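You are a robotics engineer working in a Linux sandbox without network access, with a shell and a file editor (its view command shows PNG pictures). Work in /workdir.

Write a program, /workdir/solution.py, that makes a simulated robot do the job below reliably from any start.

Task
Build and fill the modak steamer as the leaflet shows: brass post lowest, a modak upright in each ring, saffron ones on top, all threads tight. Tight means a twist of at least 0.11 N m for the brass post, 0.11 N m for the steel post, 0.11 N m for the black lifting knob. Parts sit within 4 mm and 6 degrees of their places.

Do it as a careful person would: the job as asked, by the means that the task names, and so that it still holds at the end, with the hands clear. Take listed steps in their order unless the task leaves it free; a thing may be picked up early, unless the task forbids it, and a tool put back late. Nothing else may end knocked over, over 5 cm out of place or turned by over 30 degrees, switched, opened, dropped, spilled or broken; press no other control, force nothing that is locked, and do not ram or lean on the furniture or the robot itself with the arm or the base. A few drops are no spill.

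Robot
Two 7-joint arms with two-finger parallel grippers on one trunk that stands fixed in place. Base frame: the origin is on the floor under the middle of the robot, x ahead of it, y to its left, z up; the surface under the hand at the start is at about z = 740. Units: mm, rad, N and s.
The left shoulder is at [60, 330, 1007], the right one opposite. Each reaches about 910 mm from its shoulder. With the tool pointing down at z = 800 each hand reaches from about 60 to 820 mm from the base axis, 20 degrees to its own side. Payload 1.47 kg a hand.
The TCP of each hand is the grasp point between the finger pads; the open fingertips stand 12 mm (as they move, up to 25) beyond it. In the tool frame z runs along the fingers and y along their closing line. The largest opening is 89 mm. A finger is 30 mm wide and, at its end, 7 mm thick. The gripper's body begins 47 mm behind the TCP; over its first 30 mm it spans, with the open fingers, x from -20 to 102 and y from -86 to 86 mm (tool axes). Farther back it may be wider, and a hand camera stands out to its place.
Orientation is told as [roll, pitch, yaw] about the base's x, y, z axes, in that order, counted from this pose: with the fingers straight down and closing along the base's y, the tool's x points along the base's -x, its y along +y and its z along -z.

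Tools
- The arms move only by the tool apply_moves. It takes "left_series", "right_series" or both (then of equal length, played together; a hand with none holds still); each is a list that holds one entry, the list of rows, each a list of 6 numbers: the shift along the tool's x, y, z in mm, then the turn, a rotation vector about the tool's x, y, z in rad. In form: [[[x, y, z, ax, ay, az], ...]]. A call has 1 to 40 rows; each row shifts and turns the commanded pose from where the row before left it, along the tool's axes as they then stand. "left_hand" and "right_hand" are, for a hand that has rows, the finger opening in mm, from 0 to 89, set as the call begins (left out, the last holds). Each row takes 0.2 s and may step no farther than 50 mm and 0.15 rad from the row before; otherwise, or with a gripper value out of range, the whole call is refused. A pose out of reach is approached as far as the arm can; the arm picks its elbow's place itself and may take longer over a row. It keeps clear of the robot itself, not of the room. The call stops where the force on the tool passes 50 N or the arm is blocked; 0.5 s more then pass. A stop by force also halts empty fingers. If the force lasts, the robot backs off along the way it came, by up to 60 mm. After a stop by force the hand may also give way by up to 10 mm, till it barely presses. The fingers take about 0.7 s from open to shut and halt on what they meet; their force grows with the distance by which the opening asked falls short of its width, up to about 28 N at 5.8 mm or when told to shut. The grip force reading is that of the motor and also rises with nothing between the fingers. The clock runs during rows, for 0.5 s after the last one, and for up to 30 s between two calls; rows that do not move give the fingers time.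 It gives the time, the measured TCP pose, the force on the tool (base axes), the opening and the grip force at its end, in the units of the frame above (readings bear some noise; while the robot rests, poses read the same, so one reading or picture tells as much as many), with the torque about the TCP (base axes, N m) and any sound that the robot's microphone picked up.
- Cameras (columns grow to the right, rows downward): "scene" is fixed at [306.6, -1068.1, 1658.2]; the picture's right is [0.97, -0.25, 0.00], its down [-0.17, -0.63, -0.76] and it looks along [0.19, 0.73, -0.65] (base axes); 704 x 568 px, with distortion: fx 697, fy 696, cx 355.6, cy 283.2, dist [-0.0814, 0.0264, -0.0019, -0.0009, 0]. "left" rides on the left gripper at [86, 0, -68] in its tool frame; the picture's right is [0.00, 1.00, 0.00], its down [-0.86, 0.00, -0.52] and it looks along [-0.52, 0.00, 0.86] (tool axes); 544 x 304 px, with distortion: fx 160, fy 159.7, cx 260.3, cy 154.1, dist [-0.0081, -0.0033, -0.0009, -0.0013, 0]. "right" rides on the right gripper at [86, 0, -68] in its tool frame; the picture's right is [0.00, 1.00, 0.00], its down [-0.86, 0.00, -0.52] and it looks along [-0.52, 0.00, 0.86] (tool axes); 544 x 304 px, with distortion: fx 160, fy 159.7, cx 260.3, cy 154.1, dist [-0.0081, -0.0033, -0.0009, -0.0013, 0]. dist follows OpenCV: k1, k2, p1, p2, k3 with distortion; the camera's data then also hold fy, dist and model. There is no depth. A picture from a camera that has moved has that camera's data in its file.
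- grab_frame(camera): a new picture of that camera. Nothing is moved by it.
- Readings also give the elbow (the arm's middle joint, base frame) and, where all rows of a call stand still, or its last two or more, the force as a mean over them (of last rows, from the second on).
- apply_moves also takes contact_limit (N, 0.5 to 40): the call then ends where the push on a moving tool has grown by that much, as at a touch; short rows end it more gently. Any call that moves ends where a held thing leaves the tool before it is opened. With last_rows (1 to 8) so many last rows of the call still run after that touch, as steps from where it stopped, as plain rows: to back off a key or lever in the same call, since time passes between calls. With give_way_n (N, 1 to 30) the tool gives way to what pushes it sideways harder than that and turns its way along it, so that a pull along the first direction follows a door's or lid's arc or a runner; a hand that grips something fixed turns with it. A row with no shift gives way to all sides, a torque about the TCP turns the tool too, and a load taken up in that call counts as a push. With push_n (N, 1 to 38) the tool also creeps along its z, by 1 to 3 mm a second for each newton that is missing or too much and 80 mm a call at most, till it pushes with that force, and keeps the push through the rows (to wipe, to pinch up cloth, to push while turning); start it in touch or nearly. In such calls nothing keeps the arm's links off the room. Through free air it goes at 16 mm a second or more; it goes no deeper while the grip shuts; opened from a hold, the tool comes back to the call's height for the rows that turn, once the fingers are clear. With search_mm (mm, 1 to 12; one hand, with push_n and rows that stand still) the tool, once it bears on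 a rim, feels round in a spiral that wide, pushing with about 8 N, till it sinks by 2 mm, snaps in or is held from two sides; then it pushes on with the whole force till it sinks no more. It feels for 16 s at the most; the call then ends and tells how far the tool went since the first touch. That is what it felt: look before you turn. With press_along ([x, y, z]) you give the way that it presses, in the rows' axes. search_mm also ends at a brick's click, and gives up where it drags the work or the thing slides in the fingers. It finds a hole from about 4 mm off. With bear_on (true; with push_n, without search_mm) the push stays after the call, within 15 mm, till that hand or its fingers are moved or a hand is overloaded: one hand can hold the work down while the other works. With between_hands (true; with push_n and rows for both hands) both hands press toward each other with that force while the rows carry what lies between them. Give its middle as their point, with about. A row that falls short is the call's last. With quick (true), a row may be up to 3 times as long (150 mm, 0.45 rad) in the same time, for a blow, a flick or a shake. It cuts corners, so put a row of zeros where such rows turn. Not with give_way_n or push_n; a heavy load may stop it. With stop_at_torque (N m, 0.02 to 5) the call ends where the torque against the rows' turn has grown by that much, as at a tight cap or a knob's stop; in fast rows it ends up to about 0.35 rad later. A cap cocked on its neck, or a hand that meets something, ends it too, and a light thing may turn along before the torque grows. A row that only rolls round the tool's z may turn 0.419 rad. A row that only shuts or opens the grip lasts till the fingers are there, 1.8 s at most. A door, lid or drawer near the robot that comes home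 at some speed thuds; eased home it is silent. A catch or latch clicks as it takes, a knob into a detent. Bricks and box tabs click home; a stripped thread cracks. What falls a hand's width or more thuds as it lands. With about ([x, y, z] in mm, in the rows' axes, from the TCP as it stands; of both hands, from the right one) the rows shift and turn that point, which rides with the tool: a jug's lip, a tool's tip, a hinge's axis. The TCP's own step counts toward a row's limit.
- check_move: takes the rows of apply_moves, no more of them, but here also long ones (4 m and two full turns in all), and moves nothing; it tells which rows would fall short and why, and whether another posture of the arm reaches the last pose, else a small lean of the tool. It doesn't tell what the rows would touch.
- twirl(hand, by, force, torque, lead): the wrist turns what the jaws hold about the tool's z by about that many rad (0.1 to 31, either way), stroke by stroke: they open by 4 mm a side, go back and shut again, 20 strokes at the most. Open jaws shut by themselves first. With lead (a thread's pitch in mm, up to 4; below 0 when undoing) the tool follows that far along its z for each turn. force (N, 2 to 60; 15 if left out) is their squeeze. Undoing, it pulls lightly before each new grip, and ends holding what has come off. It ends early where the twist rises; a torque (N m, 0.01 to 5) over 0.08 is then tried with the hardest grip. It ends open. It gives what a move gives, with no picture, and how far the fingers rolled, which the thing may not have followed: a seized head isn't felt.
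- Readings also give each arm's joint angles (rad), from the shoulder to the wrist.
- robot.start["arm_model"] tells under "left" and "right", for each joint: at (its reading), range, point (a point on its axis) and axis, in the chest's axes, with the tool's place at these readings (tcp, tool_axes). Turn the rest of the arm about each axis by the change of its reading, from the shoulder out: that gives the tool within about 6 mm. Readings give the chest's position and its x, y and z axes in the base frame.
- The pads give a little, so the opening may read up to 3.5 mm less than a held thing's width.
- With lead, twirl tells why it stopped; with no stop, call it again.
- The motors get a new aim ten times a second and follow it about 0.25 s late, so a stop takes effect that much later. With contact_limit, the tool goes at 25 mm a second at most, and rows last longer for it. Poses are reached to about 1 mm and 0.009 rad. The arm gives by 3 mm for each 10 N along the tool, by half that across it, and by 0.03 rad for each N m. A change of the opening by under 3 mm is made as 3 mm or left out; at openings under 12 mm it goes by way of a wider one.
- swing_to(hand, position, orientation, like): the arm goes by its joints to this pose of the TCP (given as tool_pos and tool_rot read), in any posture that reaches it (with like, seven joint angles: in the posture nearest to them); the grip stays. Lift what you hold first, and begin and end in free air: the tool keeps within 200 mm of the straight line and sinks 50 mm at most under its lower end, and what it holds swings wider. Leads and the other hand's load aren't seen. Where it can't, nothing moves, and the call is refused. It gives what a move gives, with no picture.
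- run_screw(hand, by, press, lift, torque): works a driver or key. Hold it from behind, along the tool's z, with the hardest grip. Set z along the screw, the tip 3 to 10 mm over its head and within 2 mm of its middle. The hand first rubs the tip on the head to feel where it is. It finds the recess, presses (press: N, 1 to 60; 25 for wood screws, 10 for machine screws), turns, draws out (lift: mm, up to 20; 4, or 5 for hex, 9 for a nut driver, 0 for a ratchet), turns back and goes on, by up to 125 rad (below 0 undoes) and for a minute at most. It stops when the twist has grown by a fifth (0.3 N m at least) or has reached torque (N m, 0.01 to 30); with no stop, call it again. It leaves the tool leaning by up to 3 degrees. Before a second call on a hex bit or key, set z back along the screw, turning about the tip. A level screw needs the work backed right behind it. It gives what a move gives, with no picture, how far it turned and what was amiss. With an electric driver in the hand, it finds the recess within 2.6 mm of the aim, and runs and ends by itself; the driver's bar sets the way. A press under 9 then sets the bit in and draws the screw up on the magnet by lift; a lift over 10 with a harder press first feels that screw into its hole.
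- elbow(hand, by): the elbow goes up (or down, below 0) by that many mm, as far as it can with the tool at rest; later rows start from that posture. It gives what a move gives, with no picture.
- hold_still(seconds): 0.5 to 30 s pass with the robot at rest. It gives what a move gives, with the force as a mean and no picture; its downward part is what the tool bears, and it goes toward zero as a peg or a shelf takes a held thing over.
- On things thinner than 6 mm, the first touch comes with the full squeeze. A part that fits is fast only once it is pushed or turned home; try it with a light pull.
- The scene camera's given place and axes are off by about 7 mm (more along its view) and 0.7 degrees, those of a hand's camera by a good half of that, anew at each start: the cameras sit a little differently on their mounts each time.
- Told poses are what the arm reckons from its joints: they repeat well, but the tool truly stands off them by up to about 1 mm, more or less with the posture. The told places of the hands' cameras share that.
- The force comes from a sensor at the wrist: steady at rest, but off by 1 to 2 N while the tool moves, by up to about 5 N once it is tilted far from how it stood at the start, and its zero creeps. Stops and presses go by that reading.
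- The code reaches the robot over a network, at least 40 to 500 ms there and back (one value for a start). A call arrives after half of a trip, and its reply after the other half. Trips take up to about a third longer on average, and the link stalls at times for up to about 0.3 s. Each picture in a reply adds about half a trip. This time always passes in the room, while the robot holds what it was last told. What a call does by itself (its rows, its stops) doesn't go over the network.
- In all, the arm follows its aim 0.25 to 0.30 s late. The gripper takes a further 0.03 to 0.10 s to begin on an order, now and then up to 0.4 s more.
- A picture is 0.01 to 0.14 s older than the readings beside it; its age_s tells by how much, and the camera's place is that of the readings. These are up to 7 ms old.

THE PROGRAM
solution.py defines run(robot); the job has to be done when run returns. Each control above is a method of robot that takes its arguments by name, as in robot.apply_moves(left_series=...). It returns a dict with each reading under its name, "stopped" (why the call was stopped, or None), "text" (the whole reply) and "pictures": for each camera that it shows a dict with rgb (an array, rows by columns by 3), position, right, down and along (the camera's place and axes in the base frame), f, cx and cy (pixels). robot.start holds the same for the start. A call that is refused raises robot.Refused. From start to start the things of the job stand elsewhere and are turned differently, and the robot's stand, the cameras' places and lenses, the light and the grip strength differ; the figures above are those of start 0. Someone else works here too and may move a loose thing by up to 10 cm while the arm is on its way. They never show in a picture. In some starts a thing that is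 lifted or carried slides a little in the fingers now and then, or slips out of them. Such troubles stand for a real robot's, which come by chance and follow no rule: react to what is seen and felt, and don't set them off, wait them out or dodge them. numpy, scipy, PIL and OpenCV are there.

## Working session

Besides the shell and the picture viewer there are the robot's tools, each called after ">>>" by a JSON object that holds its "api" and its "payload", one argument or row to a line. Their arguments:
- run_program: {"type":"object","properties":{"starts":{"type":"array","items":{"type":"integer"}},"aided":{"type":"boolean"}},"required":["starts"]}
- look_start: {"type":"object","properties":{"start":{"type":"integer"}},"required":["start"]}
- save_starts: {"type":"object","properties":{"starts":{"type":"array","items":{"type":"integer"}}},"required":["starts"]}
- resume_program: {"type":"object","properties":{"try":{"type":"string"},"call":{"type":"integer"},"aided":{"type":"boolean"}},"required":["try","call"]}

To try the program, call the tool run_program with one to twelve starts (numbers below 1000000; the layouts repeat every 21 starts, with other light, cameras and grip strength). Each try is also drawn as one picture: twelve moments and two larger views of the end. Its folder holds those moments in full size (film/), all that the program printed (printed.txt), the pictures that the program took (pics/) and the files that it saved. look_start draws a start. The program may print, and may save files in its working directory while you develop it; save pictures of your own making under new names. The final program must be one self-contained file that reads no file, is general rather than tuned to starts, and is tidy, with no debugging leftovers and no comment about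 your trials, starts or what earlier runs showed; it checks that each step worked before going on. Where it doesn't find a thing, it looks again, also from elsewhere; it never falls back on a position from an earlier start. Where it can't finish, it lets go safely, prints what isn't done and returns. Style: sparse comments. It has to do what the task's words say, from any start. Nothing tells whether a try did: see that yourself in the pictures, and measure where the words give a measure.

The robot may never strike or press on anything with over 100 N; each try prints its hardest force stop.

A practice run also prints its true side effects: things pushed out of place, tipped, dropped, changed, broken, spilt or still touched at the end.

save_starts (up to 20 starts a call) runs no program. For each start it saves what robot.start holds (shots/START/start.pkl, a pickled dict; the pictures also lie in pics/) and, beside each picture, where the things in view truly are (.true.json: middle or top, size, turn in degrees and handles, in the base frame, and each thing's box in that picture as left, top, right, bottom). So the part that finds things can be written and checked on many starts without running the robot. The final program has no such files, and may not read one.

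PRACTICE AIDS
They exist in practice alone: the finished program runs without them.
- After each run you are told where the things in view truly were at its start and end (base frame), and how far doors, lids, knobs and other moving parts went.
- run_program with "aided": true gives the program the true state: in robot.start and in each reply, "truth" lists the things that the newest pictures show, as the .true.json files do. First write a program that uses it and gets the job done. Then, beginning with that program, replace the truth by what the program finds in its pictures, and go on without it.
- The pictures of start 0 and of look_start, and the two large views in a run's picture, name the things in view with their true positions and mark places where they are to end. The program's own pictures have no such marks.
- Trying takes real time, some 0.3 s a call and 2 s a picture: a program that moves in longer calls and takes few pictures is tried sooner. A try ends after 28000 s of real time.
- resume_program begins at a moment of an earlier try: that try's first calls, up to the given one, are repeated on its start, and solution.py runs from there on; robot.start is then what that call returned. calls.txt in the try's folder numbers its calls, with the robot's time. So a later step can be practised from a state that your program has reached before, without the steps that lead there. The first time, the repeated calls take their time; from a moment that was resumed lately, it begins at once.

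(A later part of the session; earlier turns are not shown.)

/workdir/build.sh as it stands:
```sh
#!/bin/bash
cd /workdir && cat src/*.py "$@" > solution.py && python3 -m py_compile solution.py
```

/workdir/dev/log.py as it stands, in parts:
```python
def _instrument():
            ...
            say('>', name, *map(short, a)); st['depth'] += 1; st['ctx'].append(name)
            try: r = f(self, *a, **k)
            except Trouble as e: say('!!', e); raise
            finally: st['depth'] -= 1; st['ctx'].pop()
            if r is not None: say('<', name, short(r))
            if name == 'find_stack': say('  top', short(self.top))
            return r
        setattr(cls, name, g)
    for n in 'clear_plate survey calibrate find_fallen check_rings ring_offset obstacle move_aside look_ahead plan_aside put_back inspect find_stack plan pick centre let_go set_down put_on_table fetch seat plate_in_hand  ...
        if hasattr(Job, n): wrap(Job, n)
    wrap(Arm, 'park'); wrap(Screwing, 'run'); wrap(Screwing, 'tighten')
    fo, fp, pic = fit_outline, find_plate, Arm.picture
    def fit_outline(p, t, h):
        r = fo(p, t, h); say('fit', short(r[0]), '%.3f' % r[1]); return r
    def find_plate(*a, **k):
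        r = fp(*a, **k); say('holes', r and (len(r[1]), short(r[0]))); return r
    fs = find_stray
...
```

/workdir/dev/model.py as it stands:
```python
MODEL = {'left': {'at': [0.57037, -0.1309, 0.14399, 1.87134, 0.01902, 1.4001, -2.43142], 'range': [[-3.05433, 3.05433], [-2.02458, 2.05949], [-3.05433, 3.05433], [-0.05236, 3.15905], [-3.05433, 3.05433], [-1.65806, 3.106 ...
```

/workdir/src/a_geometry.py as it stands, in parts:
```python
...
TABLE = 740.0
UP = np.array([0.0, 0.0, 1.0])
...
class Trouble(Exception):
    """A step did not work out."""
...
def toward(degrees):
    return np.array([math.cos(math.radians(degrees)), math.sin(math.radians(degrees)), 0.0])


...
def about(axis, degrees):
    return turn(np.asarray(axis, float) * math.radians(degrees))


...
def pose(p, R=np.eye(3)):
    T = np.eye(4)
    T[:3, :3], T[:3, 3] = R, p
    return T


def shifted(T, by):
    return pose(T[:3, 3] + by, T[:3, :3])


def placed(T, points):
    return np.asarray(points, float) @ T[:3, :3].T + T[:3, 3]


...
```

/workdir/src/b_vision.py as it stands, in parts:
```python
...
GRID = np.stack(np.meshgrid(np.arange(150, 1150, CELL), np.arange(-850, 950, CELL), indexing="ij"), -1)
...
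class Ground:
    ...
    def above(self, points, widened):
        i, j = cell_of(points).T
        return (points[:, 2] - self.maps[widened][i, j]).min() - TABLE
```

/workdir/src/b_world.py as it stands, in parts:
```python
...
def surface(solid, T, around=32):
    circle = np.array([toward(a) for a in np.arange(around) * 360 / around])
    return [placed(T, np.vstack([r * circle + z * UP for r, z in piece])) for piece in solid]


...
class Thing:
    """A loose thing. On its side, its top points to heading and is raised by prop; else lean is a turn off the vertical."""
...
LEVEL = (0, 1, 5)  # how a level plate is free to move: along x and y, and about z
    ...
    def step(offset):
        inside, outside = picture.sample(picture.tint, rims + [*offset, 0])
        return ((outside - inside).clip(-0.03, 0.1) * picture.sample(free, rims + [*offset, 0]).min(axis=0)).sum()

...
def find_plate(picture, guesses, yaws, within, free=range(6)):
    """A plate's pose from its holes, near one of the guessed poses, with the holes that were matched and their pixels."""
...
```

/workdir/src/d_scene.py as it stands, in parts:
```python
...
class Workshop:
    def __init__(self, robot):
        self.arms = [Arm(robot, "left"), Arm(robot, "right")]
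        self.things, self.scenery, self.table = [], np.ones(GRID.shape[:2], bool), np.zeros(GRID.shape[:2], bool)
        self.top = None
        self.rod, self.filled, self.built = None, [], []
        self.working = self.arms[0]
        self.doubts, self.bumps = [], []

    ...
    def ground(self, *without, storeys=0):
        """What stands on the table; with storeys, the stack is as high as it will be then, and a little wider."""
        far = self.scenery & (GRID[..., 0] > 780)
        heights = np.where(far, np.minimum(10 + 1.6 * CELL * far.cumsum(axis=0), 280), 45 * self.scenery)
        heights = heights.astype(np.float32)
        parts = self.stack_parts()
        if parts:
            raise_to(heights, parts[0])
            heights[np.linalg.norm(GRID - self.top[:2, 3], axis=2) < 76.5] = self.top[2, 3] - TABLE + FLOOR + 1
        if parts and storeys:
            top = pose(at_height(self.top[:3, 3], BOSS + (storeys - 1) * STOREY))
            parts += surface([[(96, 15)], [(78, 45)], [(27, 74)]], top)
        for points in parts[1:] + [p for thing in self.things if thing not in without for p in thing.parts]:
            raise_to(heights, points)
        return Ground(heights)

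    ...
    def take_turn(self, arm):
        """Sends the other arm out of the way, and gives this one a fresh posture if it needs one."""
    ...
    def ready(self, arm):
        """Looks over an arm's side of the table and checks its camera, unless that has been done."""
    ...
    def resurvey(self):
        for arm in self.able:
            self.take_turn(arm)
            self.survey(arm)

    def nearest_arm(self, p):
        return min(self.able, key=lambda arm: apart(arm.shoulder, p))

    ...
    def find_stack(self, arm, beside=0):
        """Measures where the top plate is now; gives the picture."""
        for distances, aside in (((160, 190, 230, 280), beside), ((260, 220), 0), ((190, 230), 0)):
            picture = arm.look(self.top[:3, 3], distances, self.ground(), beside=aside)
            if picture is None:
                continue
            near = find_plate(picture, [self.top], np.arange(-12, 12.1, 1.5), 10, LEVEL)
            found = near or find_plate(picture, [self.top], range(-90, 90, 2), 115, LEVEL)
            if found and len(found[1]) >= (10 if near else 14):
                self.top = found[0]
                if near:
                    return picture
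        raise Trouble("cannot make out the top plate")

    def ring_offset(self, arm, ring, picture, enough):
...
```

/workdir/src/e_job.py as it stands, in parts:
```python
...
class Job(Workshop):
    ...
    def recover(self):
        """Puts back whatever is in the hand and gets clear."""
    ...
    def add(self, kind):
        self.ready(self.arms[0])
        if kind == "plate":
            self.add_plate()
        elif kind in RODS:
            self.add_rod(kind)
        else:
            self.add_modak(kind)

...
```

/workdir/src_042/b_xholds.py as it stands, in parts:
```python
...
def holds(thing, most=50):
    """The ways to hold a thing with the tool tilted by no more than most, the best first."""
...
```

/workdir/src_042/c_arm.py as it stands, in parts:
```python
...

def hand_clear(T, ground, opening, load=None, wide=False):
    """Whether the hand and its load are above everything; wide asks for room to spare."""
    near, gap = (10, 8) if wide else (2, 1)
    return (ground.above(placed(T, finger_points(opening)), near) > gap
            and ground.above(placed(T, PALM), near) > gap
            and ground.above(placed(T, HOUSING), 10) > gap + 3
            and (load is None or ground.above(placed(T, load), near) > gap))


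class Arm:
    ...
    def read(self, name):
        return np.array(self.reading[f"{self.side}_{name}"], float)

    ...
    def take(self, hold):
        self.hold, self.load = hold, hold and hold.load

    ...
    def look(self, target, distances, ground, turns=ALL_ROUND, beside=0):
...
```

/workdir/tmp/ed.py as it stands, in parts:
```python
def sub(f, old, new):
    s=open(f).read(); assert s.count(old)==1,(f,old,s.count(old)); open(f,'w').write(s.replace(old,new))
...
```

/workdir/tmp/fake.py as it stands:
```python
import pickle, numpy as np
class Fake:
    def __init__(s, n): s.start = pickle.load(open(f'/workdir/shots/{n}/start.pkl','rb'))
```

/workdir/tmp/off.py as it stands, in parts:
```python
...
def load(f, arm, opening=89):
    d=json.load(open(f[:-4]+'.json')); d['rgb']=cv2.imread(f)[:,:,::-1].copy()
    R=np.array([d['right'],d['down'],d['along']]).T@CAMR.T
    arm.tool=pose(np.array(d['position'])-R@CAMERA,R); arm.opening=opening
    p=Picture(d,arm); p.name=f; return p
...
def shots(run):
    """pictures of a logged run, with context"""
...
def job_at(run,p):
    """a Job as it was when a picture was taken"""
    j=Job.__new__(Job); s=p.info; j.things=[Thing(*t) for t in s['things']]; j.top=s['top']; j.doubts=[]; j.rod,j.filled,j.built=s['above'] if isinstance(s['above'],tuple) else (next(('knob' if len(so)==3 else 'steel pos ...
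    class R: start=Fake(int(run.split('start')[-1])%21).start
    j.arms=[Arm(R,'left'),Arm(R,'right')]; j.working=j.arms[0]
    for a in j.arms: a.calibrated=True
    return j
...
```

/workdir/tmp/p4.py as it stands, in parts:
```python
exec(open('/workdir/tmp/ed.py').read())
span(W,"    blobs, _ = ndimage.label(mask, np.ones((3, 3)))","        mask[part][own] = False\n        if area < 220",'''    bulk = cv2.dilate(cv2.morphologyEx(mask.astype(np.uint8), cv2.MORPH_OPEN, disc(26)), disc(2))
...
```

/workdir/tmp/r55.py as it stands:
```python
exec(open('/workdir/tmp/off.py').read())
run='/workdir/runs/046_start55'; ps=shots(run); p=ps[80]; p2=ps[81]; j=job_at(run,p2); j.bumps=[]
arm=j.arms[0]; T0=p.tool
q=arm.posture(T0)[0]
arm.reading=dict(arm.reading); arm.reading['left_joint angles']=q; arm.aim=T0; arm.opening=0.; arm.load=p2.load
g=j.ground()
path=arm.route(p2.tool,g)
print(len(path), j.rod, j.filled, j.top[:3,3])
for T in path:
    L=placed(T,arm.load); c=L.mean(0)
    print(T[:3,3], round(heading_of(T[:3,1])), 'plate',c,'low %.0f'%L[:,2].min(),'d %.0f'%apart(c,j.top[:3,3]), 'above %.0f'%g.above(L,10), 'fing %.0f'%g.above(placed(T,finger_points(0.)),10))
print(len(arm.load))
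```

```bash
cd /workdir; cat > tmp/r55c.py <<'E'
import pickle,glob,numpy as np,collections
np.set_printoptions(precision=0,suppress=True)
for r in sorted(glob.glob('/workdir/runs/04[26]_start*')):
    S=pickle.load(open(r+'/shots.pkl','rb')); o=[]
    for s in S:
        if s['ctx'][-1:]==['find_stack'] and 'add_plate' in s['ctx'] and s['load'] is not None:
            T=s['tool']; eye=T[:3,3]+T[:3,:3]@[86,0,-68]; o.append(round(np.linalg.norm(eye-s['top'][:3,3])))
    print(r[-11:],o)
E
python3 tmp/r55c.py; cat tmp/mock.py | head -80; cat tmp/ed.py
```

```text
042_start42 [190, 190]
042_start43 [190, 190]
042_start44 [191, 190]
042_start45 [191, 189]
042_start46 [189]
042_start47 [191, 190]
042_start48 [190, 190]
042_start49 [191, 189]
042_start50 [189, 189]
042_start51 [190, 189]
046_start52 [190, 191]
046_start53 [191, 190]
046_start54 [190, 191]
046_start55 [160, 259, 189, 189, 260, 189, 191, 261, 190, 190, 261, 190, 192, 262, 190, 191, 261, 191, 161, 260, 190, 191, 260, 191]
046_start56 [191, 189]
046_start57 [191, 189]
046_start58 [190, 191, 190]
046_start59 [191, 189]
046_start60 [191, 190]
046_start61 [190, 191]
046_start62 [190, 191]
import sys; sys.path.insert(0,'/workdir/tmp')
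exec(open("/workdir/tmp/off.py").read())
import copy
class Mock:
    class Refused(Exception): pass
    def __init__(s,n):
        s.start=Fake(n).start; s.state={k:v for k,v in s.start.items() if k not in('pictures','arm_model')}; s.state['stopped']=None
        s.kin={h:Arm(s,h) for h in('left','right')}; s.calls=0; s.pics=0; s.rows=0
    def put(s,h,T,q):
        s.state[h+'_tool_pos']=T[:3,3].copy(); s.state[h+'_tool_rot']=Rotation.from_matrix(T[:3,:3]@DOWN.T).as_euler('xyz'); s.state[h+'_joint angles']=q
    def apply_moves(s,**k):
        h='left' if 'left_series' in k else 'right'; a=s.kin[h]; a.reading=s.state; T=a.tool; q=a.joints; s.calls+=1
        rows=k[h+'_series'][0]; assert 1<=len(rows)<=40
        for r in rows:
            assert np.linalg.norm(r[:3])<=50 and np.linalg.norm(r[3:])<=0.15,r
            T=T@pose(r[:3],turn(r[3:])); st=a.follow(q,T,30); s.rows+=1
            if st is None: print('   !! out of reach',h,T[:3,3])
            else:
                q=st[0]
                if np.linalg.norm(st[1][5]-a.shoulder)>648: print('   !! stretch',h,T[:3,3])
        s.put(h,T,q); s.state['stopped']='torque' if 'stop_at_torque' in k else None
        if h+'_hand' in k: s.state[h+'_grip_width']=k[h+'_hand']; s.state[h+'_torque']=[0,0,-.2 if k[h+'_hand']<1 else 0]
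        return dict(s.state)
    def swing_to(s,hand,position,orientation,like):
        s.put(hand,pose(position,Rotation.from_euler('xyz',orientation).as_matrix()@DOWN),np.array(like)); return dict(s.state)
def layout(n,seed):
    rng=np.random.default_rng(seed); allt={}
    for f in glob.glob(f'/workdir/shots/{n}/pics/*.true.json'):
        t=json.load(open(f)); t=t if isinstance(t,list) else t.get('things',t)
        for x in t: allt[(x['name'],tuple(x['centre']))]=x
    th=[Thing(nm.replace('steamer ',''),np.array(c[:2]),float(x['yaw'])) for (nm,c),x in allt.items()]
    need=[(k,c-sum(t.kind==k for t in th)) for k,c in(('white modak',8),('saffron modak',4),('plate',3))]
    for k in [k for k,c in need for _ in range(c)]+list(RODS):
        while True:
            t=Thing(k,np.array([rng.uniform(400,840),rng.uniform(-450,150) if k!='plate' else rng.uniform(100,600)]),rng.uniform(-180,180),k in RODS)
            if all(apart(t.at,o.at)>t.radius+o.radius+12 for o in th) and min(apart(t.at,(60,y)) for y in(330,-330))<835: th.append(t); break
    return th
def trial(n,seed,verbose=False):
    r=Mock(n); j=Job(r); j.things=layout(n,seed); log=[]
    j.scenery=(GRID[...,0]<270)|(GRID[...,1]<-600)|(GRID[...,1]>800)|(GRID[...,0]>1040)|((GRID[...,0]>890)&(np.abs(GRID[...,1]+100)<210))
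    for a in j.arms: a.calibrated=True
    def pic(a): r.pics+=1; return True
    Arm.picture=pic; Job.note=lambda s,p:None; Job.measure=lambda s,p,t:t; Job.plate_in_hand=lambda *a:np.eye(4); Job.resurvey=lambda s:None
    if 1: Job.ring_offset=lambda s,*a:np.zeros(2); Screwing.tighten=lambda s:True
    if hasattr(Job,'check_height'): Job.check_height=lambda s,*a:None
    globals()['still_there']=lambda *a:True; globals()['find_plate']=lambda p,g,*a,**k:(g[0],HOLES,None)
    def sq(a,h):
        a.grip(h.width if h.soft else 0); return True
    Arm.squeeze=sq; Arm.holding=property(lambda a:a.hold is not None)
    pk=Job.pick; ma=Job.move_aside
    def aside(t,c=None): log.append('[room' if c else '[ahead'); ma(j,t,c); log.append(']')
    j.move_aside=aside
    def pick(arm,hold):
        pk(j,arm,hold); log.append('%s%s%d'%(arm.side[0].upper(),(hold.thing.kind[:2] if hold.thing.solid is not MODAK else '')+('_' if hold.thing.lying else '')+('e' if hold.width>60 else '')+('r' if hold.rough else ''),round(math.degrees(math.acos(min(1,-arm.tool[2,2]))))))
    j.pick=pick; t0=time.time()
    def lfp(at,arm=None):
        F=j.working.last; j.things.append(Thing('plate',F[:2,3],heading_of(F[:3,0]),level=F[2,3]+3))
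    j.look_for_plate=lfp; lg=j.let_go
    def let_go(arm,hover): arm.last=arm.aim@np.linalg.inv(arm.hold.grip); lg(arm,hover)
    j.let_go=let_go; fails=0
    while len(j.built)<18 and fails<3:
        try: j.add(ORDER[len(j.built)]); log.append('|'); fails=0
        except Trouble as e: log.append(f'<{len(j.built)}: {e}>'); j.recover(); fails+=1
    if fails: log.append('FAILED')
    print(n,seed,' '.join(log).replace(' | ','|'),'calls',r.calls,'pics',r.pics,'rows',r.rows,'%.0fs'%(time.time()-t0),flush=True)
if __name__=='__main__':
    seed=int(sys.argv[1])
    for n in sys.argv[2:]: trial(int(n),seed+int(n))
def sub(f, old, new):
    s=open(f).read(); assert s.count(old)==1,(f,old,s.count(old)); open(f,'w').write(s.replace(old,new))
def span(f, a, b, new):
    s=open(f).read(); i=s.index(a); j=s.index(b,i) if b else len(s); open(f,'w').write(s[:i]+new+s[j:])
A,V,W,H,C,D,S,J=['/workdir/src/'+n+'.py' for n in 'a_geometry b_vision b_world b_xholds c_arm d_scene d_screw e_job'.split()]
```

```bash
cd /workdir; cat dev/e19.py; echo ------; cat dev/model.py; echo -----; cat src/d_screw.py; tail -5 runs/046_start55/log.txt; grep -n "lost sight\|!!" runs/046_start55/log.txt | awk -F: '{print $2}' | sed 's/^ *//' | sort | uniq -c
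```

```text
def run(robot):
    np.set_printoptions(precision=1, suppress=True, linewidth=220)
    robot.start.setdefault('arm_model', MODEL)
    arm = Arm(robot, SIDE); arm.opening = 0.0
    knob = Thing('knob', np.array(AXIS[:2]), level=AXIS[2] - 64.5)
    hold = next(holds(knob)); T = pose(AXIS, attitude(YAW))
    print(arm.tool[:3, 3], (T @ np.linalg.inv(hold.grip))[:3, 3])
    out = []
    gt = Screwing.go_to
    def go_to(self, angle):
        a = arm.tool[:3, 3] - T[:3, 3]; F = arm.read('force'); gt(self, angle); b = arm.tool[:3, 3] - T[:3, 3]
        out.append('%+.0f%+.0f%+.0f F%.1f>%+.1f%+.1f%+.0f' % (*a, np.hypot(*F[:2]), *b))
    Screwing.go_to = go_to
    tg = Screwing.tighten
    def tighten(self):
        r = tg(self); out.append('[%s %.2f]' % (r, self.twist)); return r
    Screwing.tighten = tighten
    try: print(Screwing(arm, hold, shifted(T, 4 * UP), Ground(np.zeros(GRID.shape[:2], np.float32))).run())
    except Trouble as e: print(e)
    print(len(out), ' | '.join(out))
    arm.grip(45); arm.rise(60)


SIDE, AXIS, YAW = 'right', [624.2, -83.02, 961.3], -154
------

MODEL = {'left': {'at': [0.57037, -0.1309, 0.14399, 1.87134, 0.01902, 1.4001, -2.43142], 'range': [[-3.05433, 3.05433], [-2.02458, 2.05949], [-3.05433, 3.05433], [-0.05236, 3.15905], [-3.05433, 3.05433], [-1.65806, 3.10669], [-3.05433, 3.05433]], 'point': [[60.0, 330.0, 0.0], [60.0, 330.0, 0.0], [27.8, 350.7, 290.5], [67.1, 316.5, 297.3], [332.1, 86.8, 315.4], [332.1, 86.8, 315.4], [389.7, 37.3, 218.4]], 'axis': [[0.0, 0.0, -1.0], [0.5399, 0.8417, 0.0], [0.1099, -0.0705, -0.9914], [0.6541, 0.7562, 0.0187], [-0.7474, 0.6423, 0.1701], [0.6518, 0.7584, 0.0], [0.0002, -0.0002, 1.0]], 'slides': [0.0, 0.0, 0.0, 0.0, 0.0, 0.0, 0.0], 'tcp': [389.7, 37.3, 68.6], 'tool_axes': [[-1.0, -0.0002, 0.0002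], [-0.0002, 1.0, 0.0002], [-0.0002, 0.0002, -1.0]]}, 'right': {'at': [-1.06552, -0.69447, 0.77772, 2.27992, 0.47002, 1.41145, 2.64557], 'range': [[-3.05433, 3.05433], [-2.02458, 2.05949], [-3.05433, 3.05433], [-0.05236, 3.15905], [-3.05433, 3.05433], [-1.65806, 3.10669], [-3.05433, 3.05433]], 'point': [[60.0, -330.0, 0.0], [60.0, -330.0, 0.0], [-30.8, -165.9, 225.1], [15.4, -173.2, 249.1], [339.1, -308.5, 264.4], [339.1, -308.5, 264.4], [406.2, -345.0, 167.8]], 'axis': [[0.0, 0.0, 1.0], [0.875, 0.484, 0.0], [-0.3098, 0.56, 0.7684], [0.3625, 0.8167, -0.449], [0.8688, -0.4705, -0.1543], [0.476, 0.8795, -0.0018], [0.003, -0.0036, -1.0]], 'slides': [0.0, 0.0, 0.0, 0.0, 0.0, 0.0, 0.0], 'tcp': [406.7, -345.6, 18.0], 'tool_axes': [[-1.0, 0.0, -0.003], [0.0, 1.0, -0.0036], [0.003, -0.0036, -1.0]]}}
-----


# ---------------------------------------------------------------- threads

TIGHT = 0.11


class Screwing:
    """Turns a rod that sits on its stud down the thread, stroke by stroke, and then tight."""

    def __init__(self, arm, hold, T, ground):
        self.arm, self.hold, self.start = arm, hold, T
        self.foot = (T @ np.linalg.inv(hold.grip))[:3, 3]
        self.first, self.last = self.limit(1, ground), self.limit(-1, ground)
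        self.zero = 0.0

    def spun(self, angle):
        return swung(self.start, self.foot, about(UP, angle))

    def limit(self, way, ground):
        q, angle = self.arm.joints, 0
        while abs(angle) < 104 and hand_clear(self.spun(angle + 8 * way), ground, self.hold.opening):
            q = self.arm.trace(q, [self.spun(angle + 8 * way)])
            if q is None:
                break
            angle += 8 * way
        return angle

    @property
    def angle(self):
        return math.degrees(turn_vector(self.arm.aim[:3, :3] @ self.start[:3, :3].T)[2])

    @property
    def twist(self):
        lever = (self.arm.tool[:3, 3] - self.foot) / 1000
        return self.arm.read("torque")[2] + np.cross(lever, self.arm.read("force"))[2] - self.zero

    def turn_by(self, degrees, **options):
        """Turns clockwise while pressing down, which also keeps the base from turning along."""
        steps = np.linspace(0, degrees, math.ceil(degrees / 8) + 1)[1:]
        return self.arm.play([swung(self.arm.aim, self.foot, about(UP, -a)) for a in steps],
                             push_n=5, press_along=(-self.start[2, :3]).tolist(), **options)

    def go_to(self, angle):
        self.arm.grip(self.hold.width + 11)
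        self.arm.aim = self.arm.tool
        self.arm.play([self.spun(a) for a in np.linspace(self.angle, angle, int(abs(angle - self.angle) / 8) + 2)])
        # A grip off the axis would rock the stack.
        if apart(self.arm.tool[:3, 3], self.spun(angle)[:3, 3]) > 1:
            self.arm.aim = self.arm.tool
            self.arm.move(self.spun(angle))

    def follow_axis(self):
        """Half a turn about a point off the rod's axis pulls the hand aside by twice the error."""
        by = 0.4 * at_height(self.arm.tool[:3, 3] - self.spun(self.angle)[:3, 3], 0)
        self.start, self.foot = shifted(self.start, by), self.foot + by

    def new_grip(self):
        self.go_to(self.first)
        self.zero += self.twist
        return self.arm.squeeze(self.hold)

    def tighten(self):
        """Turns on in small steps; tells whether the twist comes up to well over what is asked."""
        twists = []
        while len(twists) < 12 and self.angle > self.last:
            self.turn_by(3)
            twists.append(self.twist)
            if len(twists) >= 3 and min(twists[-2:]) > 1.5 * TIGHT:
                return True
            if len(twists) >= 4 and max(twists[-3:]) < 0.6 * TIGHT:
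                return False
        return len(twists) >= 4 and np.mean(sorted(twists)[-4:]) > 1.15 * TIGHT

    def run(self):
        """Gives True once the rod is tight, False if the fingers no longer find it."""
        turned = 0.0
        while turned < 5400:
            before = self.angle
            stiff = before - self.last > 8 and self.turn_by(before - self.last, stop_at_torque=0.09)
            turned += max(before - self.angle, 40)
            if before - self.angle > 150:
                self.follow_axis()
            if not self.new_grip():
                return False
            if stiff and self.tighten():
                self.go_to(0)
                return True
        raise Stuck(f"the {self.hold.thing.kind} did not get tight")
      #883 apply l 4 {'left_hand': 20.2} [509.9, 429.8, 773.1] F [-0.1, 0.6, -0.3] Tz 0.01 w 20.1 0.0 t1406 
      #884 apply l 2  [509.5, 429.8, 796.6] F [0.1, 1.1, -0.3] Tz 0.0 w 20.1 0.0 t1407 
 #885 apply l 4 {'left_hand': 20.2} [509.5, 429.8, 796.4] F [0.0, 0.9, -0.2] Tz 0.0 w 20.1 0.1 t1408 
 > park .
  #886 apply l 10  [374.4, 574.7, 1070.5] F [0.4, 0.6, -0.4] Tz 0.0 w 20.1 0.0 t1411 
     16 !! cannot make out the top plate
     16 !! lost sight of the knob
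     16 !! lost sight of the saffron modak
      2 !! stopped in row 15 (left hand)
      3 !! stopped in row 2 (left hand)
      4 !! stopped in row 9 (left hand)
```

```bash
cd /workdir; rm -rf src_046; cp -r src src_046; cat > tmp/p47.py <<'E'
exec(open('/workdir/tmp/ed.py').read())
sub(C,'''def hand_clear(T, ground, opening, load=None, wide=False):''','''def sagged(T, load):
    """Where a load would be if it drooped in the fingers."""
    points = placed(T, load)
    return points - np.outer(0.2 * np.linalg.norm(points[:, :2] - T[:2, 3], axis=1), UP)


def hand_clear(T, ground, opening, load=None, wide=False):''')
sub(C,"ground.above(placed(T, load), near) > gap))","ground.above(sagged(T, load), near) > gap))")
sub(D,'''        self.top = None
        self.rod,''','''        self.top, self.astray = None, False
        self.rod,''')
sub(D,'''        if parts and storeys:
''','''        if self.astray:
            parts += surface([[(220, 74)]], self.top)
        if parts and storeys:
''')
sub(D,'''        """Measures where the top plate is now; gives the picture."""
''','''        """Measures where the top plate is now; gives the picture."""
        self.astray = False
''')
sub(D,'''        raise Trouble("cannot make out the top plate")
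''','''        self.astray = True
        raise Trouble("cannot make out the top plate")

    def search_stack(self):
        """Looks for the stack all round the place where it was."""
        last = self.top
        for guess in [last] + [shifted(last, 140 * toward(a)) for a in range(0, 360, 60)]:
            arm = self.nearest_arm(guess[:3, 3])
            self.take_turn(arm)
            picture = arm.look(guess[:3, 3], (230, 260), self.ground())
            found = picture and find_plate(picture, [guess], range(-90, 90, 2), 115, LEVEL)
            if found:
                self.top = found[0]
                with suppress(Trouble):
                    self.find_stack(arm)
                    self.things = [thing for thing in self.things if thing.level == TABLE]
                    return self.resurvey()
                self.top = last
        raise Trouble("cannot find the steamer")
''')
sub(J,'''        self.ready(self.arms[0])
        if kind == "plate":''','''        self.ready(self.arms[0])
        if self.astray:
            self.search_stack()
        if kind == "plate":''')
E
python3 tmp/p47.py; sed -i 's/j=Job.__new__(Job); s=p.info;/j=Job.__new__(Job); j.astray=False; j.bumps=[]; s=p.info;/' tmp/off.py; python3 tmp/r55.py | tail -14; grep -n "astray" src/*.py
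```

```text
src/d_scene.py:8:        self.top, self.astray = None, False
src/d_scene.py:30:        if self.astray:
src/d_scene.py:214:        self.astray = False
src/d_scene.py:225:        self.astray = True
src/e_job.py:442:        if self.astray:Traceback (most recent call last):
  File "/workdir/tmp/r55.py", line 8, in <module>
    print(len(path), j.rod, j.filled, j.top[:3,3])
          ~~~^^^^^^
TypeError: object of type 'NoneType' has no len()
```

```bash
cd /workdir; cat > tmp/p48.py <<'E'
exec(open('/workdir/tmp/ed.py').read())
sub(D,'''        if self.astray:
            parts +=''','''        if parts and self.astray:
            parts +=''')
sub(D,'''                with suppress(Trouble):
                    self.find_stack(arm)
                    self.things = [thing for thing in self.things if thing.level == TABLE]
                    return self.resurvey()
                self.top = last
''','''                with suppress(Trouble):
                    self.find_stack(arm)
                if not self.astray:
                    return self.resurvey()
                self.top = last
''')
sub(J,'''        self.ready(self.arms[0])
        if self.astray:
            self.search_stack()
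''','''        self.ready(self.arms[0])
''')
sub(J,'''        try:
            step()
''','''        try:
            if self.astray:
                self.search_stack()
            step()
''')
E
python3 tmp/p48.py; sed -i "s/'clear_plate survey/'search_stack push_stack clear_plate survey/" dev/log.py; ls dev; grep -l "shots.pkl" dev/*.py; cat dev/e18.py 2>/dev/null | head -60
```

```text
e1.py
e10.py
e11.py
e12.py
e13.py
e14.py
e15.py
e16.py
e17.py
e18.py
e19.py
e2.py
e20.py
e21.py
e3.py
e4.py
e5.py
e6.py
e7.py
e8.py
e9.py
lib0.py
log.py
model.py
x1.py
x2.py
x3.py
dev/log.py


def _inject():
    def work(self):
        for a in self.arms: self.ready(a)
        rng = np.random.default_rng(int(self.things[0].at[0] * 100)); f = open('closings.txt', 'w')
        ms = sorted((t for t in self.things if 'modak' in t.kind), key=lambda t: t.at[1])
        for k, m in enumerate(ms):
            arm = self.nearest_arm(m.at)
            try:
                self.take_turn(arm); m = self.inspect(arm, m); ground, bare = self.ground(), self.ground(m)
                if m.lying: continue
                hold = next(h for h, a in self.picks(m, ground, bare) if a is arm); arm.grip(53)
                T, hover = self.come_over(arm, self.pick_poses(arm, hold, ground, bare), ground)
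                self.come_down(arm, hold, T)
            except (Trouble, StopIteration):
                arm.rise(60); continue
            turns = [a for a in range(-15, 16, 1) if hand_clear(swung(T, at_height(m.at, 750), about(UP, a)), bare, 53)]
            hits = 0
            for n in range(26):
                start, ask, dz, a = rng.choice([53, 41.5]), rng.choice([37.3, 36.6, 35.9]), rng.choice([-2.3, 0, 4]), rng.choice(turns)
                S = shifted(swung(T, at_height(m.at, 750), about(UP, a)), dz * UP)
                arm.play(between(arm.aim, S) + [S])
                if start < 53: arm.play([S] * 2, start)
                t0 = arm.reading['t']; s1 = arm.play([S], ask); r1 = (arm.reading['t'] - t0, arm.read('grip_width'), arm.read('grasp_force'))
                s2 = arm.play([arm.aim] * 2)
                print(k, n, arm.side, '%.1f %.1f' % tuple(m.at), start, ask, dz, '%.1f %.0f' % (heading_of(S[:3, 1]), math.degrees(math.acos(min(1, -S[2, 2])))),
                      '%.2f %.1f %.1f' % r1, arm.read('grip_width'), arm.read('grasp_force'), int(bool(s1)), int(bool(s2)), file=f, flush=True)
                arm.play([arm.aim], 53); hits += bool(s1 or s2)
                if hits >= 3: break
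            arm.rise(70)
    Job.work = work


_inject()
```

```bash
cd /workdir; export OMP_NUM_THREADS=1; (python3 tmp/mock.py 100 0 1 2 3 4 5 6 7 8 9 > tmp/m1.txt 2>&1 &) ; timeout 570 python3 tmp/mock.py 100 10 11 12 13 14 15 16 17 18 19 20 > tmp/m2.txt 2>&1; cat tmp/m1.txt tmp/m2.txt | cut -c1-260
```

```text
0 100 Lpl0|Lbr_0 Lbr_42 Lbr0|R8|R0|R0|R0|Lpl0|Rst_0 Rst_42 Rst0|R0|R0|R8|R8|Lpl0|Lkn_0 Lkn_36 Rkn0|R0|R0|R0|R0 | calls 372 pics 86 rows 3102 38s
1 101 Lpl0|Lbr_42 Lbr0|R29|L0|R15|R8|Lpl0|Rst_0 Rst_42 Lst0|R29|R22|R22 L0|R42 L0|Lpl0|Rkn_36 Lkn8|L15|L15|L0|L8 | calls 379 pics 86 rows 3213 31s
2 102 Lpl0|Lbr_48 Lbr0|L0|L0|L0|R0|[ahead Lkn_e29 ] Lpl0|Rst_42 Lst0|L8|R8|R29|R15|Lpl0|Lkn_36 Lkn0|L0|L8|L15|R8 | calls 351 pics 81 rows 3058 24s
3 103 Lpl0|Lbr_42 Lbr0|R8|R0|R0|R0|Lpl0|Rst_0 Rst_42 Rst0|R8|R0|R8|R8|Lpl9|Rkn_36 Lkn0|L0|L8|R8|R0 | calls 343 pics 79 rows 2871 25s
4 104 Lpl0|Rbr_0 Rbr_42 Lbr0|L0|L0|L0|R0|[ahead Lkn_29 ] Lpl0|Rst_42 Lst0|L8|R8|R15|R15|Lpl0|Lkn_36 Lkn0|L8|L0|L8|L0 | calls 357 pics 82 rows 2952 26s
5 105 Lpl0|Rbr_42 Rbr0|R0|R0|R0|R0|Lpl0|Lst_15 Lst_48 Lst0|R0|R0|R0|R15|Lpl0|Lkn_36 Rkn0|R0|R15|R0|R0 | calls 348 pics 80 rows 3026 29s
6 106 Lpl0|Rbr_42 Rbr0|R0|R0|R0|R0|Lpl0|Rst_42 Rst0|R0|R0|R8|R22|Lpl0|Rkn_36 Rkn0|R8|R0|R0|R0 | calls 333 pics 76 rows 2794 20s
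7 107 Lpl0|Rbr_0 Rbr_48 Rbr0|L0|L0|R0|R0|Lpl0|Rst_42 Rst0|R8|R15|L22|R29|Lpl0|Rkn_36 Rkn0|L0|L0|L0|L0 | calls 347 pics 79 rows 3065 26s
8 108 Lpl0|Rbr_15 Rbr_42 Rbr0|L0|L0|L0|L0|Lpl0|Rst_0 Rst_42 Lst0|R15|R0|R15|R15|Lpl7|Rkn_0 Rkn_36 Lkn0|L8|L8|L0|R0 | calls 372 pics 85 rows 3035 36s
9 109 Lpl0|Lbr_0 Rbr_42 Lbr0|L0|L0|L0|L0|Lpl0|Lst_22 Lst_42 Lst0|L22|L0|L8|R22|Lpl0|Rkn_36 Lkn0|L8|L0|L0|L22 | calls 360 pics 83 rows 3189 36s
10 110 Lpl0|Rbr_42 Lbr0|L0|L15|L0|L0|Lpl0|Rst_0 Rst_48 Lst0|L0|R8|R29|R22|Lpl0|Rkn_8 Rkn_36 Lkn0|L0|L0|L0|R8 | calls 362 pics 82 rows 3037 29s
11 111 Lpl0|Rbr_42 Lbr0|L0|L0|L0|L0|[ahead Lst_0 ] Lpl0|Lst_42 Lst0|L0|L0|R22|L15|Lpl0|Rkn_36 Lkn0|R22|L8|L15|R22 | calls 350 pics 80 rows 3005 25s
12 112 Lpl0|Rbr_42 Rbr0|R0|R0|R0|R0|[ahead Lkn_22 ] Lpl0|Rst_0 Rst_42 Rst0|R8|R0|R0|R8|Lpl0|Lkn_36 Lkn0|R8|R0|R0|R0 | calls 357 pics 82 rows 2983 26s
13 113 Lpl0|Rbr_42 Rbr0|L0|L0|L0|L0|Lpl0|Lst_42 Lst0|L0|L0|R15|R8|Lpl0|Rkn_0 Rkn_36 Lkn0|L0|L0|L15|R42 R0 | calls 366 pics 83 rows 3152 29s
14 114 Lpl0|Rbr_0 Rbr_42 Lbr0|L0|L0|L0|L0|Lpl0|Rst_42 Lst0|L15|R8|R29|R29|Lpl0|Rkn_0 Rkn_36 Lkn0|L0|L0|L29|R8 | calls 361 pics 82 rows 3065 29s
15 115 Lpl0|Rbr_42 Lbr0|L0|L8|L0|L0|Lpl0|Rst_42 Lst0|L0|L8|L15|R8|Lpl0|Rkn_36 Lkn0|L0|L8|L15|L0 | calls 335 pics 76 rows 2930 21s
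16 116 Lpl0|Rbr_15 Rbr_42 Rbr0|R0|R0|R0|R0|Lpl0|Rst_42 Rst0|L0|L8|R0|R22|[ahead Lkn_15 ] Lpl0|Lkn_36 Lkn0|L0|L0|L0|R0 | calls 357 pics 82 rows 3039 26s
17 117 Lpl0|Rbr_8 Rbr_42 Lbr0|L8|L0|R0|R0|Lpl0|Rst_0 Rst_42 Lst0|L8|R0|L15|R22|Lpl0|Lkn_36 Lkn8|R22|L15|R0 L0|R8 | calls 382 pics 86 rows 3241 38s
18 118 Lpl0|Lbr_e22 Lbr_42 Lbr0|L0|R0|R0|R0|Lpl0|Rst_42 Rst0|R15|R0|R15|R29|Lpl0|Lkn_36 Lkn0|L0|R8|R0|R0 | calls 346 pics 80 rows 2938 27s
19 119 Lpl0|Lbr_48 Lbr0|L0|R0|R0|R0|Lpl0|Lst_42 Lst0|R8|R0|R0|R15|Lpl0|Rkn_36 Rkn0|L0|L0|R0|R0 | calls 337 pics 77 rows 2888 21s
20 120 Lpl0|Rbr_8 Rbr_48 Rbr0|R0|R0|R0|R0|[ahead L15 ] [ahead Rst_15 ] Lpl0|Rst_42 Rst0|R8|R0|R0|R0|Lpl0|Rkn_0 Rkn_36 Rkn0|R0|R0|R0|R0 | calls 383 pics 88 rows 3275 34s
```

```bash
cd /workdir; cat dev/e20.py | head -40; echo ------; cat dev/e21.py | head -40; grep -n "pic 84\|pic 78" runs/046_start55/log.txt
```

```text
_gt = Screwing.go_to
def _go_to(self, angle):
    if self.first - self.angle > 150:
        by = 0.4 * at_height(self.arm.tool[:3, 3] - self.spun(self.angle)[:3, 3], 0)
        self.start, self.foot = shifted(self.start, by), self.foot + by
    _gt(self, angle)
Screwing.go_to = _go_to
------


def _inject():
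    la, add = Job.look_ahead, Job.add
    def look_ahead(self, storeys):
        self.resurvey = lambda: None
        try: la(self, storeys)
        finally: del self.resurvey
    Job.look_ahead = look_ahead
    done = []
    def add2(self, kind):
        if len(self.built) in (13, 16) and len(self.built) not in done and abs(self.top[1, 3] - 98) > 25 + 0 * len(done):
            done.append(len(self.built))
            for k in range(2):
                ghost = Thing('white modak', self.top[:2, 3] + 110 * toward(-5)[:2]); before = self.top[:2, 3].copy()
                if len(self.built) == 16:
                    ps = Job.pushes
                    self.pushes = lambda t: (c for c in ps(self, t) if np.linalg.norm(c[3]) > 80)
                self.push_stack(ghost); print('pushed ' + str(before.round()) + str(self.top[:2, 3].round()))
                break
        add(self, kind)
    Job.add = add2
    ps = Job.push_stack
    def push_stack(self, thing):
        say('> push_stack', short(thing)); ps(self, thing); say('< push_stack', short(self.top))
    Job.push_stack = push_stack


_inject()
540:    #309 pic 78
586:   #324 pic 84
```

```bash
cd /workdir; cat > tmp/mkres.py <<'E'
# mkres.py run pic  -> dev/state.py : overlay that restores the Job as it was at that picture
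exec(open('/workdir/tmp/off.py').read())
import base64,zlib
run='/workdir/runs/'+sys.argv[1]; S=pickle.load(open(run+'/shots.pkl','rb')); s=S[int(sys.argv[2])-1]
sc=np.load(run+'/scenery.npz')['s'].copy()
if len(sys.argv)>3: sc&=np.linalg.norm(GRID-[float(sys.argv[3]),float(sys.argv[4])],axis=2)>float(sys.argv[5])
d=dict(things=[(k,list(map(float,a)),float(h),bool(l),float(lv),float(p)) for k,a,h,l,lv,p in s['things']],top=s['top'].tolist(),above=s['above'],mounts={x['side']:x['mount'].tolist() for x in S},sc=base64.b64encode(zlib.compress(np.packbits(sc).tobytes())).decode(),side=s['side'])
open('/workdir/dev/state.py','w').write('''

STATE = %r


def _restore():
    import base64, zlib
    init = Job.__init__
    def init2(self, robot):
        robot.start.setdefault('arm_model', MODEL)
        init(self, robot); d = STATE
        self.things = [Thing(k, np.array(a), *r) for k, a, *r in d['things']]; self.top = np.array(d['top'])
        self.rod, self.filled, self.built = d['above']
        self.scenery = np.unpackbits(np.frombuffer(zlib.decompress(base64.b64decode(d['sc'])), np.uint8))[:self.scenery.size].reshape(self.scenery.shape) > 0
        self.table = ~self.scenery
        for a in self.arms:
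            a.mount, a.calibrated, a.parked, a.opening = np.array(d['mounts'][a.side]), True, a.side != d['side'], float(a.read('grip_width'))
            if a.side == d['side']: self.working = a
        prepare(self)
    Job.__init__ = init2


_restore()
'''%d)
E
python3 tmp/mkres.py 046_start55 84 630 -25 200; cat > dev/e22.py <<'E'


def prepare(job):
    arm = job.working; plate = Thing('plate', np.array([538.6, 616.3]), 94.6)
    hold = next(holds(plate)); arm.opening = 0.0
    H = pose([0.6, 74.9, 41.0], about([1, 0, 0], 180 - 6.3) @ about(UP, 45)); hold.grip = np.linalg.inv(H)
    arm.take(hold); job.astray = True
    work = job.work
    def work2():
        with suppress(Trouble): job.recover()
        work()
    job.work = work2
E
python3 - <<'E'
exec(open('/workdir/tmp/off.py').read())
print((about([1,0,0],180-6.3)@about(UP,45))[:,2])
E
./build.sh dev/model.py dev/e22.py dev/state.py dev/log.py
```

```text
[ 0.   -0.11 -0.99]
```

```bash
cd /workdir; sed -i 's/180 - 6.3/180 + 6.3/' dev/e22.py; ./build.sh dev/model.py dev/e22.py dev/state.py dev/log.py
```

```text
(no output)
```

>>> {"api": "resume_program", "payload": {
  "try": "046_start55",
  "call": 323
}}

```text
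start 55: the simulator could not run this start; take another
```

```bash
cd /workdir; ls runs | tail -4; ls -la runs/047* 2>/dev/null | head; diff -r src_046 src; tail -3 solution.py; ps aux --sort=-%cpu | head -4 | cut -c1-160
```

```text
046_start60
046_start61
046_start62
047_start55
total 260
drwxr-xr-x   4 agent agent   4096 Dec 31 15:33 .
drwxr-xr-x 118 agent agent   4096 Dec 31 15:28 ..
drwxr-xr-x   2 agent agent  36864 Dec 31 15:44 .link
-rw-r--r--   1 agent agent  78420 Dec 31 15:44 log.txt
drwxr-xr-x   2 agent agent  20480 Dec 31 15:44 pics
-rw-r--r--   1 agent agent    271 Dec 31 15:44 printed.txt
-rw-r--r--   1 agent agent 103074 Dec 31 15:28 solution.py
diff -r src_046/c_arm.py src/c_arm.py
33a34,39
> def sagged(T, load):
>     """Where a load would be if it drooped in the fingers."""
>     points = placed(T, load)
>     return points - np.outer(0.2 * np.linalg.norm(points[:, :2] - T[:2, 3], axis=1), UP)
> 
> 
40c46
<             and (load is None or ground.above(placed(T, load), near) > gap))
---
>             and (load is None or ground.above(sagged(T, load), near) > gap))
diff -r src_046/d_scene.py src/d_scene.py
8c8
<         self.top = None
---
>         self.top, self.astray = None, False
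29a30,31
>         if parts and self.astray:
>             parts += surface([[(220, 74)]], self.top)
211a214
>         self.astray = False
221a225
>         self.astray = True
222a227,243
> 
>     def search_stack(self):
>         """Looks for the stack all round the place where it was."""
>         last = self.top
>         for guess in [last] + [shifted(last, 140 * toward(a)) for a in range(0, 360, 60)]:
>             arm = self.nearest_arm(guess[:3, 3])
>             self.take_turn(arm)
>             picture = arm.look(guess[:3, 3], (230, 260), self.ground())
>             found = picture and find_plate(picture, [guess], range(-90, 90, 2), 115, LEVEL)
>             if found:
>                 self.top = found[0]
>                 with suppress(Trouble):
>                     self.find_stack(arm)
>                 if not self.astray:
>                     return self.resurvey()
>                 self.top = last
>         raise Trouble("cannot find the steamer")
diff -r src_046/e_job.py src/e_job.py
418a419,420
>             if self.astray:
>                 self.search_stack()


_instrument()
USER       PID %CPU %MEM    VSZ   RSS TTY      STAT START   TIME COMMAND
root         1  0.3  0.3  65940 14000 ?        S<Ll Dec30   3:49 /process_api --firecracker-init --addr 0.0.0.0:2024 --max-ws-buffer-size 32768 --block-local-co
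root     11724  0.0  0.0      0     0 ?        I    15:26   0:00 [kworker/0:1-events]
```

```bash
cd /workdir; cat runs/047_start55/printed.txt; echo; grep -n "^>\|^ >\|!!\|top T" runs/047_start55/log.txt | cut -c1-110 | head -70; tail -8 runs/047_start55/log.txt | cut -c1-170
```

```text
moving the wmodak clear of the stack: lost sight of the wmodak
moving the wmodak clear of the stack: lost sight of the wmodak
wmodak: SLIP
wmodak: lost sight of the wmodak
wmodak: lost sight of the wmodak
wmodak: lost sight of the wmodak
wmodak: lost sight of the wmodak

1: > recover
14: > search_stack
42:    top T[628.51 -29.32 772.  ][  0.    0.  102.5]
80: > add_plate
238:     !! lost sight of the white modak
239:    !! lost sight of the white modak
332:     !! lost sight of the white modak
333:    !! lost sight of the white modak
365:    top T[628.39 -29.38 772.  ][  0.    0.  102.5]
389: > add_rod steel post
449:    top T[628.51 -28.52 833.6 ][ 0.   0.  20.3]
503: > add_modak white modak
532:    top T[629.52 -28.12 833.6 ][ 0.   0.  14.3]
547:     top T[629.94 -27.77 833.6 ][ 0.   0.  14.4]
553: > add_modak white modak
583:    top T[630.39 -29.66 833.6 ][ 0.   0.  14.5]
598:     top T[629.94 -28.92 833.6 ][ 0.   0.  14.6]
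604: > add_modak white modak
630:   !! stopped in row 1 (right hand): the held thing left the tool; the commanded pose is now the measured 
631:  !! stopped in row 1 (right hand): the held thing left the tool; the commanded pose is now the measured o
632: > recover
683:      top T[630.12 -28.03 833.6 ][ 0.   0.  14.4]
689: > add_modak white modak
807:    top T[629.96 -28.31 833.6 ][ 0.   0.  14.5]
822:     top T[629.97 -27.87 833.6 ][ 0.   0.  14.4]
830: > add_modak white modak
879:       top T[629.96 -27.9  833.6 ][ 0.   0.  14.4]
980:    !! lost sight of the white modak
981:   !! lost sight of the white modak
982:  !! lost sight of the white modak
983: > recover
985: > add_modak white modak
1034:       top T[630.17 -27.83 833.6 ][ 0.   0.  14.4]
1135:    !! lost sight of the white modak
1136:   !! lost sight of the white modak
1137:  !! lost sight of the white modak
1138: > recover
1140: > add_modak white modak
1190:       top T[630.05 -27.85 833.6 ][ 0.   0.  14.4]
1291:    !! lost sight of the white modak
1292:   !! lost sight of the white modak
1293:  !! lost sight of the white modak
1294: > recover
1296: > add_modak white modak
1345:       top T[630.07 -28.01 833.6 ][ 0.   0.  14.4]
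1446:    !! lost sight of the white modak
1447:   !! lost sight of the white modak
1448:  !! lost sight of the white modak
1449: > recover
1451: > add_modak white modak
     #618 pic 211
     #619 apply l 7  [754.5, 567.4, 963.4] F [0.7, 0.4, -0.5] Tz 0.0 w 88.7 0.2 t1638 
     #620 pic 212
     #621 apply l 8  [780.5, 339.2, 975.4] F [0.2, 0.5, -0.8] Tz -0.02 w 88.7 0.1 t1640 
     #622 pic 213
     #623 apply l 7  [561.2, 339.0, 974.6] F [0.7, 0.5, -0.7] Tz -0.02 w 88.7 0.1 t1642 
     #624 pic 214
     #625 apply l 8  [331.2, 337.9, 975.0] F [0.4, 0.4, -0.3] Tz -0.02 w 88.7 0.2 t1644 
```

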